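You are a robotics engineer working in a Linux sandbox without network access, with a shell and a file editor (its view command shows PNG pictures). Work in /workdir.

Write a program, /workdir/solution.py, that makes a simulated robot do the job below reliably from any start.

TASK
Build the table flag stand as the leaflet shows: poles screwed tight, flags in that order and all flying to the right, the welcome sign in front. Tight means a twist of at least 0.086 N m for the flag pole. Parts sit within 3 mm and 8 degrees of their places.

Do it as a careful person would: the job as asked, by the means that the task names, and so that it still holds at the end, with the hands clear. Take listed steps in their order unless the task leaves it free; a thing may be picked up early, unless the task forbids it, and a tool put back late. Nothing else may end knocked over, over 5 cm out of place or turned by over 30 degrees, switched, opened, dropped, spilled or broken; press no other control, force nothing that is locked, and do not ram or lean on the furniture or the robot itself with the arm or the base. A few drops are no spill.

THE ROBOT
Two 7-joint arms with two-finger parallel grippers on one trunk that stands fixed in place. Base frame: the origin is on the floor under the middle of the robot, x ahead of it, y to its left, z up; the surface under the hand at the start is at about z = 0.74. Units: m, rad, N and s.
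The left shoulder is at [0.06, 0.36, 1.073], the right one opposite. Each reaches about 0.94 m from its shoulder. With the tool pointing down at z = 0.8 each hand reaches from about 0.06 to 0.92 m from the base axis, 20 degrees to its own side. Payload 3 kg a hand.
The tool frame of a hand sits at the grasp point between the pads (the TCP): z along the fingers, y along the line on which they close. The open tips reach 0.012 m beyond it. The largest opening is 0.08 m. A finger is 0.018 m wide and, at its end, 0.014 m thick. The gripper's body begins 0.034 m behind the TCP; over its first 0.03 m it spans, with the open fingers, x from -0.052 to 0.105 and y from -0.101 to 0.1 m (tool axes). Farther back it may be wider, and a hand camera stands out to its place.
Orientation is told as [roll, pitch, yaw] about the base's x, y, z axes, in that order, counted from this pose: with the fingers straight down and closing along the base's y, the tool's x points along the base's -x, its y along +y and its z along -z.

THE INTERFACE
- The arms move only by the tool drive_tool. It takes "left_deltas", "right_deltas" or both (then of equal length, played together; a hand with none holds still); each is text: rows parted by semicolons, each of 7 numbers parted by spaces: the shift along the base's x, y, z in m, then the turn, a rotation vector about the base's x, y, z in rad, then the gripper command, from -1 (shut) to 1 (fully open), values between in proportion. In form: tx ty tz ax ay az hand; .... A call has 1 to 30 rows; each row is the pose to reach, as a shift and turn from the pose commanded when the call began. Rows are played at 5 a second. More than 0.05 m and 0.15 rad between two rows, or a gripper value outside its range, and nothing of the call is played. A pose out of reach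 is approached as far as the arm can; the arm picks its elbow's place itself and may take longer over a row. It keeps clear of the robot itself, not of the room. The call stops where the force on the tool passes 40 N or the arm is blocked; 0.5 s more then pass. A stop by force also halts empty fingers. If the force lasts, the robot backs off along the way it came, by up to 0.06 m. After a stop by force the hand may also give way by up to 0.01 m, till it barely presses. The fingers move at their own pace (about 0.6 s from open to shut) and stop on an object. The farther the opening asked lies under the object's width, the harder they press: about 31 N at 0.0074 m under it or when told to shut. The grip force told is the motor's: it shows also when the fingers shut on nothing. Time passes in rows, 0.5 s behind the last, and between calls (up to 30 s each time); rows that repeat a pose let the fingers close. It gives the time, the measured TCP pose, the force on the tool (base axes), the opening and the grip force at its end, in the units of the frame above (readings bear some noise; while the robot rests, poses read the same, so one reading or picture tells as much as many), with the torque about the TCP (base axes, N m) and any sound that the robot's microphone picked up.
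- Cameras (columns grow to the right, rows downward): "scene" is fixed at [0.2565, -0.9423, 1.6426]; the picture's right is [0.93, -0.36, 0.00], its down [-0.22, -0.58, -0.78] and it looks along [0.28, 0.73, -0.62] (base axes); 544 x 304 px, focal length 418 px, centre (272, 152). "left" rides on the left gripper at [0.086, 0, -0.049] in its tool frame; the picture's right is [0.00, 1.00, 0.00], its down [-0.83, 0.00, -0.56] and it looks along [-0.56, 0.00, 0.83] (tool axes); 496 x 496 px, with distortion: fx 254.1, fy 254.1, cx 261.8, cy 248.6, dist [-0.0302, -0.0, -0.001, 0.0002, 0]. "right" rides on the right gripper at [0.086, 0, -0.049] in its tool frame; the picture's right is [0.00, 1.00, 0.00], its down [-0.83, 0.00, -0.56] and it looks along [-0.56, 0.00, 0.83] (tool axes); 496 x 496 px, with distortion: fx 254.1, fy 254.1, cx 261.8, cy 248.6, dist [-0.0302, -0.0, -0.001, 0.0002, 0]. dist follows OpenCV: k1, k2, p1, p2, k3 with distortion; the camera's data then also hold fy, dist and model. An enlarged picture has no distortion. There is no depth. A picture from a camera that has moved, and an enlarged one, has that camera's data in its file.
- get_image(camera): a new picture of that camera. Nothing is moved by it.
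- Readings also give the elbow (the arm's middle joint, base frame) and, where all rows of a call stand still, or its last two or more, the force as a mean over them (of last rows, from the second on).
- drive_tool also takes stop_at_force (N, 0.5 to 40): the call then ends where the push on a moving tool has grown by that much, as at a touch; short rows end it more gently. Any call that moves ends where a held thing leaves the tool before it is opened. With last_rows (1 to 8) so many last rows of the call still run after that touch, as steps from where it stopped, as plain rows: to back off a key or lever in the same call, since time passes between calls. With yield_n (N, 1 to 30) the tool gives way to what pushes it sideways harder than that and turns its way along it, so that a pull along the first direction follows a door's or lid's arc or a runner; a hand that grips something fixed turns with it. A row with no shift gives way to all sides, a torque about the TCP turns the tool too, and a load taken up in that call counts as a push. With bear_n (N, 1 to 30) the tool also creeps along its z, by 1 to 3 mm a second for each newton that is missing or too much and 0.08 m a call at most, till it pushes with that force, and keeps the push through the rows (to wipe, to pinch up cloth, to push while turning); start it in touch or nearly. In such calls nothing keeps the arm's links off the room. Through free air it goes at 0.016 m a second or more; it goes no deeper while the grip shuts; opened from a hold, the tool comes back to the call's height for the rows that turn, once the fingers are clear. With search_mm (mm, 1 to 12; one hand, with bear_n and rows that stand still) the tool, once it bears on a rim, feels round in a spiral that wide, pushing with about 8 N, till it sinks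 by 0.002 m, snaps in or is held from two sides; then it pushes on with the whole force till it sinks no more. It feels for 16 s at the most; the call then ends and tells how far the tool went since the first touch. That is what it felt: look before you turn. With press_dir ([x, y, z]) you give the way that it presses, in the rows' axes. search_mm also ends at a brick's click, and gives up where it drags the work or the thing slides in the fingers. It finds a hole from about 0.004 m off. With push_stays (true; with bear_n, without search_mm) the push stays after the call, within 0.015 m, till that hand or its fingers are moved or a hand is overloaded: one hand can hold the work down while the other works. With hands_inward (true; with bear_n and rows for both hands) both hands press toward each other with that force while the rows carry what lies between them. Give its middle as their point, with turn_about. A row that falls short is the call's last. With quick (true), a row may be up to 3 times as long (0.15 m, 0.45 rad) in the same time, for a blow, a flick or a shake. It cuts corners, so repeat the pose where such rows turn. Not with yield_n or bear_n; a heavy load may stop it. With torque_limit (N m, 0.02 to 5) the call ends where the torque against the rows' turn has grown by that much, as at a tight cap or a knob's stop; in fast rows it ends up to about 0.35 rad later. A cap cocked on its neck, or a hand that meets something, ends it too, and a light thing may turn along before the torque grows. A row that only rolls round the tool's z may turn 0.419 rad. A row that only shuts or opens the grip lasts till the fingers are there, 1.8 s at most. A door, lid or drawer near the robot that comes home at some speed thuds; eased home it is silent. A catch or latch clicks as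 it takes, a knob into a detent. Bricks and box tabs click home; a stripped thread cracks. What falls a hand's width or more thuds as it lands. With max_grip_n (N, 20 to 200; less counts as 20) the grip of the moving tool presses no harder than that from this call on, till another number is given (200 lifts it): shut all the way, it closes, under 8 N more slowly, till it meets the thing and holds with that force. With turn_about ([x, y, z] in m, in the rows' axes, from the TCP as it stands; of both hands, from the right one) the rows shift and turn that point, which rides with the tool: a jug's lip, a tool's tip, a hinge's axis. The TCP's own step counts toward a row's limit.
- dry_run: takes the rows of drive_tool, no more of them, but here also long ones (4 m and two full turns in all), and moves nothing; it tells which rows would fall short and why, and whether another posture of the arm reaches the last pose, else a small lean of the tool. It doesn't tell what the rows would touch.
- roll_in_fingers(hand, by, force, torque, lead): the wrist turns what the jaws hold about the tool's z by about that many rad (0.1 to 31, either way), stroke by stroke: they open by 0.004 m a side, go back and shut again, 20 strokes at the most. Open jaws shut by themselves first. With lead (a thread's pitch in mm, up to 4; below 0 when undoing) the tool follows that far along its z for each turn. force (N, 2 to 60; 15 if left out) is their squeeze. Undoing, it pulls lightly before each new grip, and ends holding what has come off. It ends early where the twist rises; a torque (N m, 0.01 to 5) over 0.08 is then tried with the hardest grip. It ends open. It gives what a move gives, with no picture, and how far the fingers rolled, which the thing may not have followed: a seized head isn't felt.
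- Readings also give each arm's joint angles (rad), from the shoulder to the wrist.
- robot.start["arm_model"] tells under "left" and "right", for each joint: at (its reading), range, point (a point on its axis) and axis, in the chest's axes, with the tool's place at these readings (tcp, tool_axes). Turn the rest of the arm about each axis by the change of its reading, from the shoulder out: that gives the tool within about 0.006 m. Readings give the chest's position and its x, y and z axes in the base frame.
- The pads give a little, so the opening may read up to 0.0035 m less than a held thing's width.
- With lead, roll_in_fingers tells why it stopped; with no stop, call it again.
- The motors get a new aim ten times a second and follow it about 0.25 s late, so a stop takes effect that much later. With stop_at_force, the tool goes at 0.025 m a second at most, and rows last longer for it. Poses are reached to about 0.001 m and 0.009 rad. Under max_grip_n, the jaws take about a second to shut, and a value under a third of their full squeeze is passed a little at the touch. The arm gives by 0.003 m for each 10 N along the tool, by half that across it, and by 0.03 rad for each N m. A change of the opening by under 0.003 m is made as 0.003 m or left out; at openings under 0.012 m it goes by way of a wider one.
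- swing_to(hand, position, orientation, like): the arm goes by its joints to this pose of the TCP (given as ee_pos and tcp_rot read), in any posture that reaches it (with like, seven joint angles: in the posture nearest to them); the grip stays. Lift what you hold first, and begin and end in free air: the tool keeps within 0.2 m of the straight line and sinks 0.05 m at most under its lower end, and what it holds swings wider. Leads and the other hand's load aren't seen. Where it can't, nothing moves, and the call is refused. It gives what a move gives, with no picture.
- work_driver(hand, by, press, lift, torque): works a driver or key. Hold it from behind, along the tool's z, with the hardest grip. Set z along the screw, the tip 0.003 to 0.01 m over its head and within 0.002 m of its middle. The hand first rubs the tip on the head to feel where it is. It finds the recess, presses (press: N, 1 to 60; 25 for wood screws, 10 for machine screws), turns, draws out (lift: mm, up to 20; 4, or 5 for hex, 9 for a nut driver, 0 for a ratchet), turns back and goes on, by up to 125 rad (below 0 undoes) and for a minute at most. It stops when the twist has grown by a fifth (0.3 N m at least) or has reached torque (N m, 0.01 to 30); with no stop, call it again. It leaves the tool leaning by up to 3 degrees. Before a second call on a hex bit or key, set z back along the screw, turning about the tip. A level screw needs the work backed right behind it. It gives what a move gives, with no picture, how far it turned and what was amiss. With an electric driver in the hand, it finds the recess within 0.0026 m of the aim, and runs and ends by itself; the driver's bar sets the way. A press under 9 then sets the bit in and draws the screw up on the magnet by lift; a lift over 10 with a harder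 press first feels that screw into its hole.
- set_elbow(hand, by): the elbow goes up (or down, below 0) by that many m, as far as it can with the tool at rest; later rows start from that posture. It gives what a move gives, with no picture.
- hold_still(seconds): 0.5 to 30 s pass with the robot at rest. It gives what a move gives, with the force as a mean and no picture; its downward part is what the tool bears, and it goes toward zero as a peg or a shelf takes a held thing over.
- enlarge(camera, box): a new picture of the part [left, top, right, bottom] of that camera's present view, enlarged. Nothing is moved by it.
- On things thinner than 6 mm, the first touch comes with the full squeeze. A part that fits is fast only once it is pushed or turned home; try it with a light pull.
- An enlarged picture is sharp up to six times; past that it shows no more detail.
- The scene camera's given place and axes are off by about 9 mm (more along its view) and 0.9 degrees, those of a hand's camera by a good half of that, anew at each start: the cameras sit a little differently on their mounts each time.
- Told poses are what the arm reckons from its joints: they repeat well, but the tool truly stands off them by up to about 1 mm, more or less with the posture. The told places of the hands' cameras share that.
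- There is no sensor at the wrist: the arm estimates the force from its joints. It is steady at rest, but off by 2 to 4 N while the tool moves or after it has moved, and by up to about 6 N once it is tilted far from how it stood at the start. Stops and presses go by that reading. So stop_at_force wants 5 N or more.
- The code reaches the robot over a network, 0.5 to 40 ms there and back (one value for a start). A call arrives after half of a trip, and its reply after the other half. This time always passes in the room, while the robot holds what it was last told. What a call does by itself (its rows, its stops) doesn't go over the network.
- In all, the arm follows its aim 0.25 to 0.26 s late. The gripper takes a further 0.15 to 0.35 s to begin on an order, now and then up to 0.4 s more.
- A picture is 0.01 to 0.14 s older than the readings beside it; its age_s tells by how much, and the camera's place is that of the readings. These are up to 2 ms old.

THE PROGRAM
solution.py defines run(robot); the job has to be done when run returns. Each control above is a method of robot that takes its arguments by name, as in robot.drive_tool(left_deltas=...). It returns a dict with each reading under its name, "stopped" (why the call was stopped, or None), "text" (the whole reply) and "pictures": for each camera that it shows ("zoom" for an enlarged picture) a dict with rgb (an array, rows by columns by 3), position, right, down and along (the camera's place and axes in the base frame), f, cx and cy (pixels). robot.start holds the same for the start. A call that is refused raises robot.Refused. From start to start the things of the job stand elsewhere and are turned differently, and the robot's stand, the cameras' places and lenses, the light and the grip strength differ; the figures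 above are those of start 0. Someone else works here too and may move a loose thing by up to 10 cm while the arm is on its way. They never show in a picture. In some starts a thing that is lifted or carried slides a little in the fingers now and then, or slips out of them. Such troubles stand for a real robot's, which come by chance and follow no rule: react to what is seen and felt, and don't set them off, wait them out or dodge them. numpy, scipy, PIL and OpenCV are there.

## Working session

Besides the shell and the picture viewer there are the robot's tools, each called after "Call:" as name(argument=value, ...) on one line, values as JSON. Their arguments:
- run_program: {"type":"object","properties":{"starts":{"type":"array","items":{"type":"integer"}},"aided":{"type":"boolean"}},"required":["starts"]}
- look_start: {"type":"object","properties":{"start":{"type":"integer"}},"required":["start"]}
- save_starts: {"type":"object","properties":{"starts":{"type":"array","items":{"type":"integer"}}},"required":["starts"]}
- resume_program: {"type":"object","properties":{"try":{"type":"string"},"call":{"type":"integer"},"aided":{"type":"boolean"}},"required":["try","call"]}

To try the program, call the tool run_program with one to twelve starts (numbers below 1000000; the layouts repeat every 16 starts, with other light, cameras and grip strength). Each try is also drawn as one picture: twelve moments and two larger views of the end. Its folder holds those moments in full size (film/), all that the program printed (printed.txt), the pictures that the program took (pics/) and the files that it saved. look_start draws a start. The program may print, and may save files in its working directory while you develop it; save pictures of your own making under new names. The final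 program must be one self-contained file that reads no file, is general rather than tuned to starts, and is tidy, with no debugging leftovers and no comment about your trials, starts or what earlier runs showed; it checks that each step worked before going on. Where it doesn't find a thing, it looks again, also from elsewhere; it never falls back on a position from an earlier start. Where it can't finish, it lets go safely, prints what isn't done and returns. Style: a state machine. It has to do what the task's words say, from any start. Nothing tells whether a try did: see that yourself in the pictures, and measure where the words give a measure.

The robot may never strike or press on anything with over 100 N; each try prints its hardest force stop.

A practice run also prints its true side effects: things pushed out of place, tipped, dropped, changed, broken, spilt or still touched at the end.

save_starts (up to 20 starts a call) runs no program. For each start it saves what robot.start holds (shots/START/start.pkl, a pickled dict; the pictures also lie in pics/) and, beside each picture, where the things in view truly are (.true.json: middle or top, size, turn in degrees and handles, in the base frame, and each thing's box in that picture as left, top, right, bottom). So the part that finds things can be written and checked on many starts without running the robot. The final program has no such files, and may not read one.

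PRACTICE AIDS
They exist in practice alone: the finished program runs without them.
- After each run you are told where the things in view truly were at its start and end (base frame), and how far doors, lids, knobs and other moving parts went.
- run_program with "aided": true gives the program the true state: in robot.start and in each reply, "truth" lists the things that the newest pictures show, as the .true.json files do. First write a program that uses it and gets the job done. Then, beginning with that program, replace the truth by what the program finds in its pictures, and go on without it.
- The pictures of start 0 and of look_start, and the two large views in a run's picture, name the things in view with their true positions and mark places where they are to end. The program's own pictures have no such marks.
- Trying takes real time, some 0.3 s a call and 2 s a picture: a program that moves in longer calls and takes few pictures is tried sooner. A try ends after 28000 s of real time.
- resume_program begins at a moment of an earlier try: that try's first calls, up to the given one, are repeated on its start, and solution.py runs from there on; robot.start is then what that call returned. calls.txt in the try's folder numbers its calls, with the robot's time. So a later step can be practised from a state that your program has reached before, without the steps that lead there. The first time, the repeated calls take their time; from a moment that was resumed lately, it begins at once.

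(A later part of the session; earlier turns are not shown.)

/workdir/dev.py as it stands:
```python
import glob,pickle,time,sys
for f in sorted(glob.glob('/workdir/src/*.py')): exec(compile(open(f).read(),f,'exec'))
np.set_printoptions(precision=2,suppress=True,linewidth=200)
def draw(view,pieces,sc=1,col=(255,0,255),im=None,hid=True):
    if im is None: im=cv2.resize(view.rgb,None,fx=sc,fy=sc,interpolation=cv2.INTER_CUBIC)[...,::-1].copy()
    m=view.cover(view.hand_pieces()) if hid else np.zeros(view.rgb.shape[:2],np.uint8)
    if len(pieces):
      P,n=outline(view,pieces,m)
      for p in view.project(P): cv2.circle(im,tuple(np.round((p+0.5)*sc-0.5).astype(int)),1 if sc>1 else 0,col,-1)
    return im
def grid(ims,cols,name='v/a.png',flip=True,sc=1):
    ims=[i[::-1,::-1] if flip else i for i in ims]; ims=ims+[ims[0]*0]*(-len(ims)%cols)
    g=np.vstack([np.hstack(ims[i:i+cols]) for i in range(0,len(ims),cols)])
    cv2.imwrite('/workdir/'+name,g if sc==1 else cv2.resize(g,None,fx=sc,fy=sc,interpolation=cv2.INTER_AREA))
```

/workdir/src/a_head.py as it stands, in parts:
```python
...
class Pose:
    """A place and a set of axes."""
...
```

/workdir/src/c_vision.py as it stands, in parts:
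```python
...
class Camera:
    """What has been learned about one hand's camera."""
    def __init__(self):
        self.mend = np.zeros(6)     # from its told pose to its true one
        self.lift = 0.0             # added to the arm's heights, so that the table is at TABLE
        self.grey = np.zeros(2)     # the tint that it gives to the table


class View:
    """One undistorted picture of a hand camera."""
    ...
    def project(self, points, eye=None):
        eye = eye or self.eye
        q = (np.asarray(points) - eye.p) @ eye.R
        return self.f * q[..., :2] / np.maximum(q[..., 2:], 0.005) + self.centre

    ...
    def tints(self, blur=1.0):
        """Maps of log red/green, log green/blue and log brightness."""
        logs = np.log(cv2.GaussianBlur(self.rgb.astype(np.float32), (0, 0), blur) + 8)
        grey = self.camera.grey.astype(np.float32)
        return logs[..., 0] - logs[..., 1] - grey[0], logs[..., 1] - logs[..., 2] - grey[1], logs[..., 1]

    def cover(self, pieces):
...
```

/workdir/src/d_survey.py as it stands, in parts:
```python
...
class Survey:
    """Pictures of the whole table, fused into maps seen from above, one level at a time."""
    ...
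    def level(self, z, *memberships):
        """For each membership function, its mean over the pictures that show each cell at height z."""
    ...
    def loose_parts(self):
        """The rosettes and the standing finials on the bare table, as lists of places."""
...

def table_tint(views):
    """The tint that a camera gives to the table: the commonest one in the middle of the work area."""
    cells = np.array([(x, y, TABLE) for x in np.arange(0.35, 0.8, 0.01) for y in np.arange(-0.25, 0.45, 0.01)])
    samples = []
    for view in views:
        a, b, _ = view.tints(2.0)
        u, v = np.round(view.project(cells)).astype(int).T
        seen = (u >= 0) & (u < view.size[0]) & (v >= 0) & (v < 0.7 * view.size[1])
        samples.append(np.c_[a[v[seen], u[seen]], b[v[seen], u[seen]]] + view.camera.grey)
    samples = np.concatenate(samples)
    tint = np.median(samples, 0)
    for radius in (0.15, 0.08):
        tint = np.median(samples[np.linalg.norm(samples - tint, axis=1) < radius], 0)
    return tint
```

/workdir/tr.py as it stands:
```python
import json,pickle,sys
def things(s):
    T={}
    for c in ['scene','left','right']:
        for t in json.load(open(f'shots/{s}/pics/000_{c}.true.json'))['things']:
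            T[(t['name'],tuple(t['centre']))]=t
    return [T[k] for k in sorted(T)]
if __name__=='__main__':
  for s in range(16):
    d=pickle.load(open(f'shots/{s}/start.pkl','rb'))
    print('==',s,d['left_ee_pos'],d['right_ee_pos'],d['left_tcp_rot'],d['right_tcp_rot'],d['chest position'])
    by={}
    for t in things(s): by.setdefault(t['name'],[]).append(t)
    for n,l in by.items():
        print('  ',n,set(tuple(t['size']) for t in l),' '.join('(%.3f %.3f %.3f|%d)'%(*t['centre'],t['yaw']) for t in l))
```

View /workdir/v/a.png

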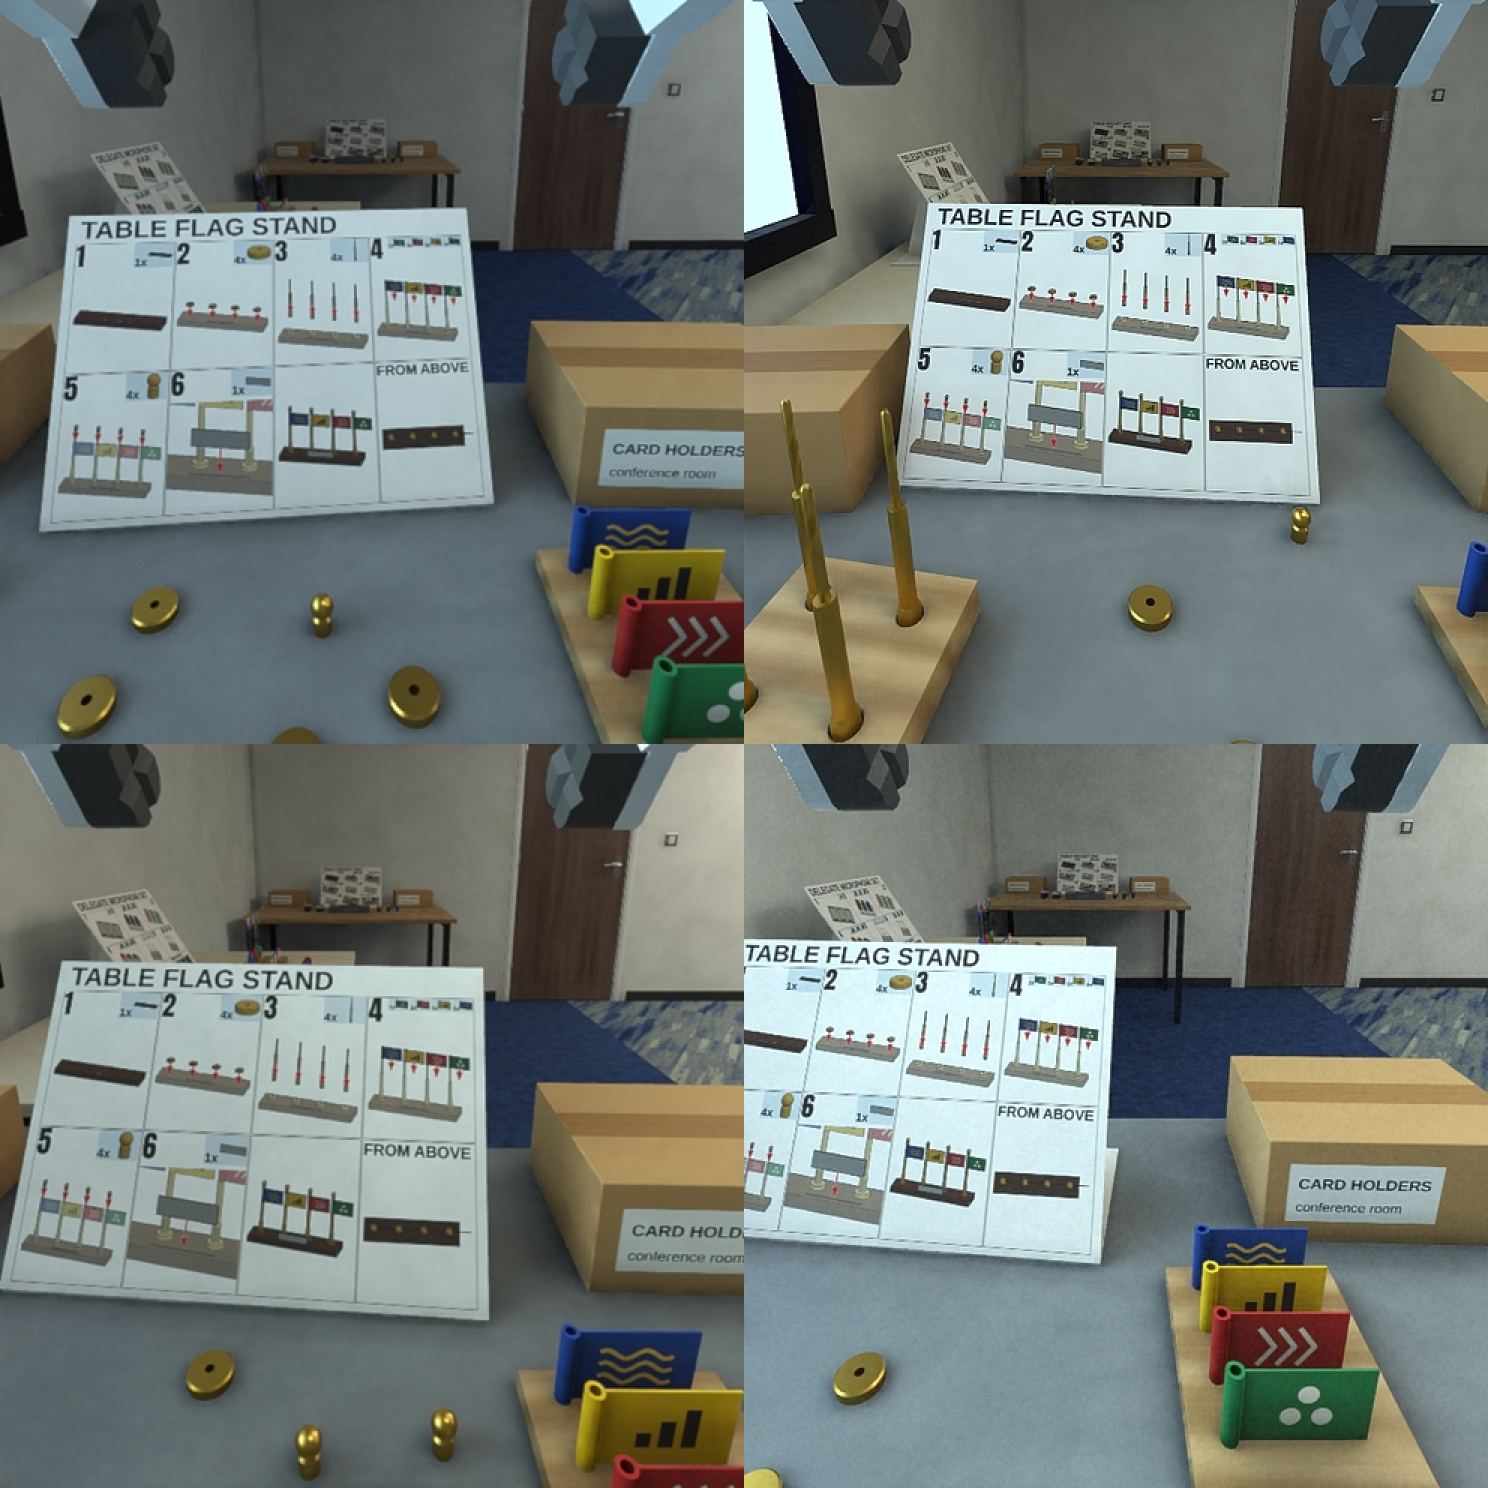

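```bash
cd /workdir && cat >> dev.py <<'E'
def load(s):
    r=glob.glob('/workdir/runs/00[67]_start%d'%s)[0]
    st,log=pickle.load(open(r+'/log.pkl','rb')); cal=pickle.load(open('/workdir/cal.pkl','rb'))[s]
    C={h:Camera() for h in HANDS}
    for h in HANDS: C[h].__dict__.update(cal[h])
    return C,log,[View(e['pic'],C[e['hand']]) for e in log if e['tag']=='survey']
E
cat > t7.py <<'E'
from dev import *
import tr
ims=[]
for s in (0,3,8,13):
    C,log,V=load(s); S=Survey(V)
    c=np.mean([t['centre'] for t in tr.things(s) if t['name']=='flag pole'],0)
    i,j=((c[:2]-S.CORNER)/S.CELL).astype(int)
    for z in (0.765,0.775,0.785):
        a,b,l,w,m=S.level(z,lambda a,b,l:a,lambda a,b,l:b,lambda a,b,l:l,is_light_wood,is_brass)
        im=np.dstack([np.exp(l-b),np.exp(l),np.exp(l+a)])
        ims.append(cv2.resize(np.clip(im[i-60:i+60,j-70:j+50]*1.2,0,255).astype(np.uint8),None,fx=2.5,fy=2.5))
    ims.append(cv2.resize((255*np.dstack([w,w,m])[i-60:i+60,j-70:j+50]).astype(np.uint8),None,fx=2.5,fy=2.5))
grid(ims,4)
E
python t7.py
```

```text
(no output)
```

View /workdir/v/a.png

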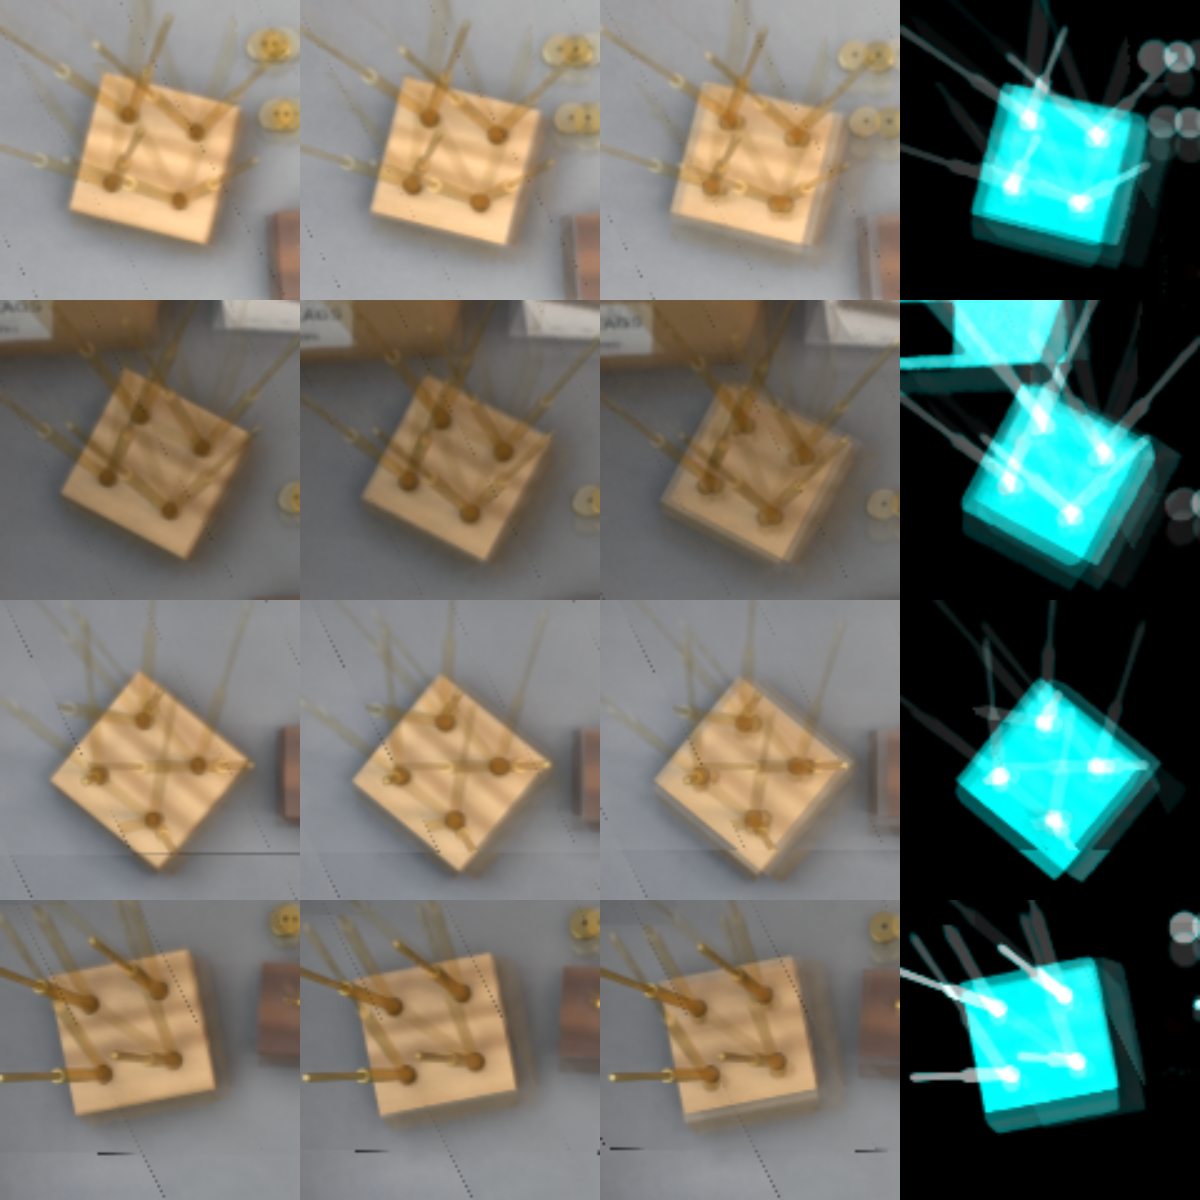

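```bash
cd /workdir && cat > t7.py <<'E'
from dev import *
import tr
ims=[]
for s in (0,4,10,13,14,6):
    C,log,V=load(s); S=Survey(V)
    cells=np.dstack([S.x,S.y,np.full(S.SIZE,TABLE)])
    free=np.zeros(S.SIZE,np.float32)
    a,b,l=S.level(TABLE,lambda a,b,l:a,lambda a,b,l:b,lambda a,b,l:l)
    im=np.clip(np.dstack([np.exp(l-b),np.exp(l),np.exp(l+a)])*1.2,0,255).astype(np.uint8)
    ro,fi=S.loose_parts()
    for p in fi: cv2.circle(im,tuple(((p[:2]-S.CORNER)/S.CELL).astype(int)[::-1]),9,(255,0,255),1)
    ims.append(im)
    print(s,[ '%.2f'%np.median(t[2][200:400]) for t in S.tints])
grid(ims,2,sc=1.2)
E
python t7.py
```

```text
0 ['4.86', '4.89', '4.89', '4.74', '4.97', '4.60', '4.90', '4.83']
4 ['4.62', '4.68', '4.66', '4.45', '4.71', '4.33', '4.77', '4.62']
10 ['4.87', '4.92', '4.87', '4.85', '4.82', '4.83', '4.80', '4.85']
13 ['4.71', '4.75', '4.67', '4.53', '4.68', '4.51', '4.62', '4.64']
14 ['4.58', '4.63', '4.52', '4.50', '4.63', '4.52', '4.51', '4.58']
6 ['4.89', '5.02', '5.02', '4.89', '5.06', '4.70', '4.89', '4.96']
```

View /workdir/v/a.png

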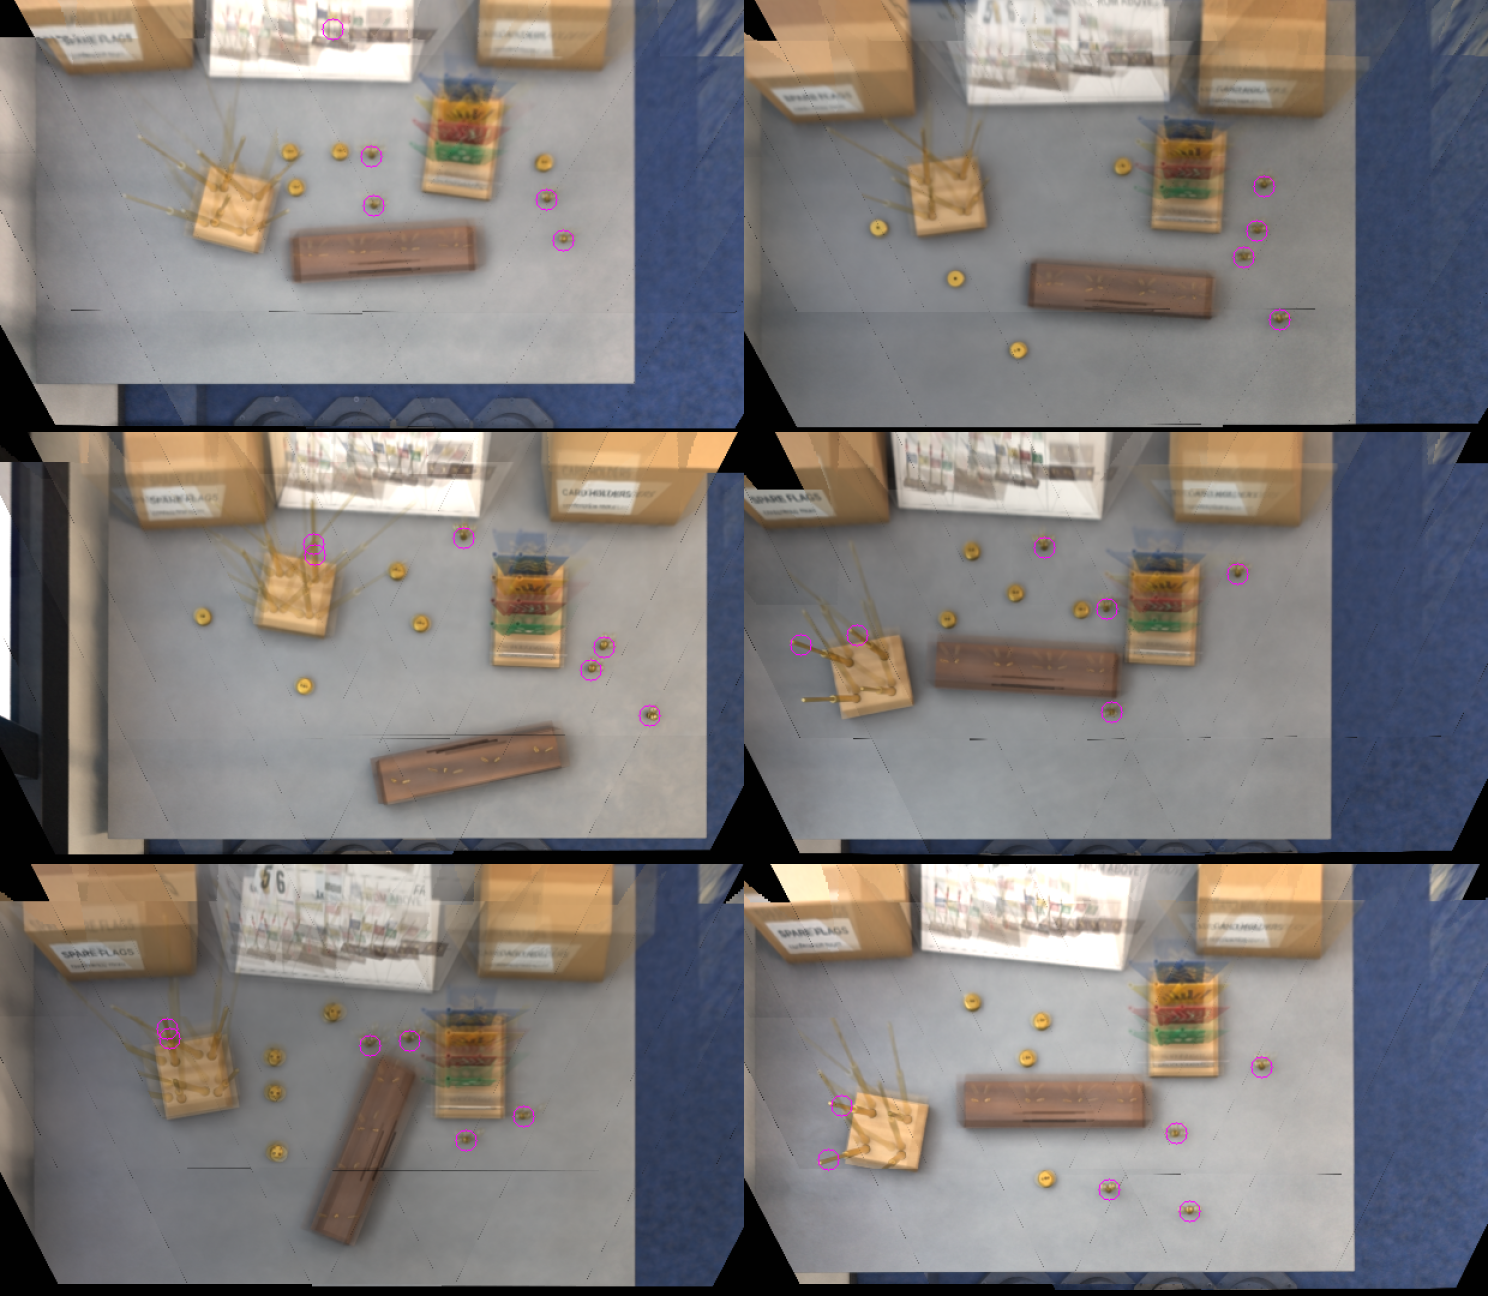

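```bash
cd /workdir && python - <<'E'
import re
s=open('src/c_vision.py').read()
s=s.replace("self.grey = np.zeros(2)     # the tint that it gives to the table","self.grey = np.zeros(3)     # the tints that it gives to the table")
s=s.replace('''"""Maps of log red/green, log green/blue and log brightness."""''','''"""Maps of log red/green, log green/blue and log brightness, counted from the table's."""''')
s=s.replace("logs[..., 2] - grey[1], logs[..., 1]\n","logs[..., 2] - grey[1], logs[..., 1] - grey[2]\n")
open('src/c_vision.py','w').write(s)
s=open('src/d_survey.py').read()
a=s.index('def table_tint')
s=s[:a]+'''def table_tint(views):
    """The tints that a camera gives to the table: the commonest ones in the middle of the work area."""
    cells = np.array([(x, y, TABLE) for x in np.arange(0.35, 0.85, 0.01) for y in np.arange(-0.25, 0.45, 0.01)])
    samples = []
    for view in views:
        u, v = np.round(view.project(cells)).astype(int).T
        seen = (u >= 0) & (u < view.size[0]) & (v >= 0) & (v < 0.7 * view.size[1])
        samples.append(np.dstack(view.tints(2.0))[v[seen], u[seen]] + view.camera.grey)
    samples = np.concatenate(samples)
    tint = np.median(samples, 0)
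    for radius in (0.15, 0.08):
        tint = np.median(samples[np.linalg.norm((samples - tint)[:, :2], axis=1) < radius], 0)
    return tint
'''
open('src/d_survey.py','w').write(s)
E
cat > t7.py <<'E'
from dev import *
import tr
cal=pickle.load(open('cal.pkl','rb'))
ims=[]
for s in sorted(cal):
    for h in HANDS: cal[s][h]['grey']=np.zeros(3)
pickle.dump(cal,open('cal.pkl','wb'))
for s in sorted(cal):
    C,log,V=load(s)
    for h in HANDS: cal[s][h]['grey']=C[h].grey=table_tint([v for v in V if v.camera is C[h]])
    print(s,C['left'].grey,C['right'].grey)
    S=Survey(V)
    l,t=S.level(TABLE,lambda a,b,l:l,is_table)
    im=cv2.applyColorMap(np.clip(128+l*256,0,255).astype(np.uint8),cv2.COLORMAP_JET); im[t<0.5]//=4
    ims.append(im)
pickle.dump(cal,open('cal.pkl','wb'))
grid(ims,4,sc=0.6)
E
python t7.py
```

```text
0 [-0.14 -0.08  4.98] [-0.14 -0.08  4.95]
1 [-0.13 -0.06  4.61] [-0.15 -0.07  4.71]
2 [-0.12 -0.08  4.72] [-0.12 -0.07  4.75]
3 [-0.15 -0.08  4.59] [-0.15 -0.09  4.61]
4 [-0.14 -0.03  4.7 ] [-0.12 -0.    4.69]
5 [-0.2  -0.11  4.56] [-0.14 -0.08  4.71]
6 [-0.16 -0.04  5.05] [-0.14 -0.04  5.03]
8 [-0.04 -0.02  4.82] [-0.12 -0.05  4.77]
9 [-0.09 -0.08  4.84] [-0.11 -0.07  4.85]
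10 [-0.1  -0.02  4.89] [-0.12 -0.04  4.89]
12 [-0.13 -0.06  4.73] [-0.15 -0.07  4.75]
13 [-0.15 -0.08  4.75] [-0.15 -0.07  4.78]
14 [-0.1   0.01  4.61] [-0.1  -0.    4.64]
15 [-0.14 -0.09  4.57] [-0.14 -0.09  4.61]
```

View /workdir/v/a.png

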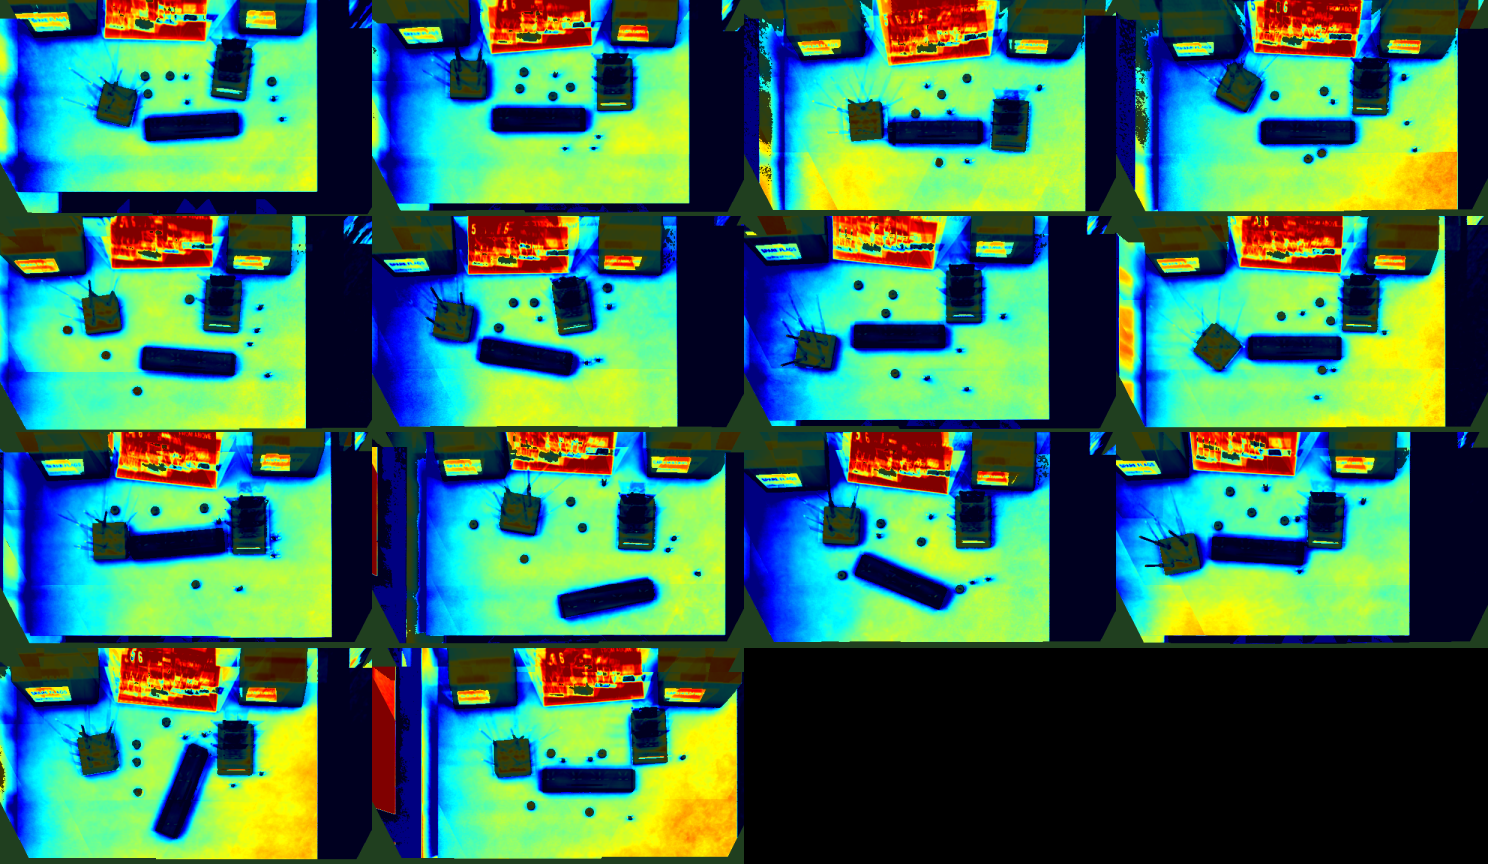

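```bash
cd /workdir && cat > t7.py <<'E'
from dev import *
ims=[]
for s,h in ((2,'left'),(4,'left'),(9,'right'),(14,'left')):
    C,log,V=load(s)
    E=[e for e in log if e['hand']==h and e['tag'][0]=='cal']; c=E[0]['tag'][2].copy(); sh=ROSETTE if c[2]<0.75 else FINIAL; c[2]=TABLE
    Q=[]
    for e in E:
        v=View(e['pic'],C[h]); p,q=fit([v],sh,Pose(c),brass,(30,30,10,0,0,0),0.025); Q.append(q)
        if q<0.75: ims.append(draw(v,[p(x) for x in sh]))
    print(s,np.array(Q))
grid(ims,4,sc=0.7)
E
python t7.py
```

```text
2 [0.7  0.78 0.74 0.54 0.42 0.62 0.58 0.25 0.31 0.49]
4 [0.85 0.83 0.82 0.93 0.96 0.5  0.95 0.95 0.96 0.95]
9 [0.96 0.96 0.43 0.42 0.41 0.43 0.47 0.42 0.42 0.48]
14 [0.95 0.96 0.97 0.95 0.96 0.94 0.94 0.95 0.96 0.53]
```

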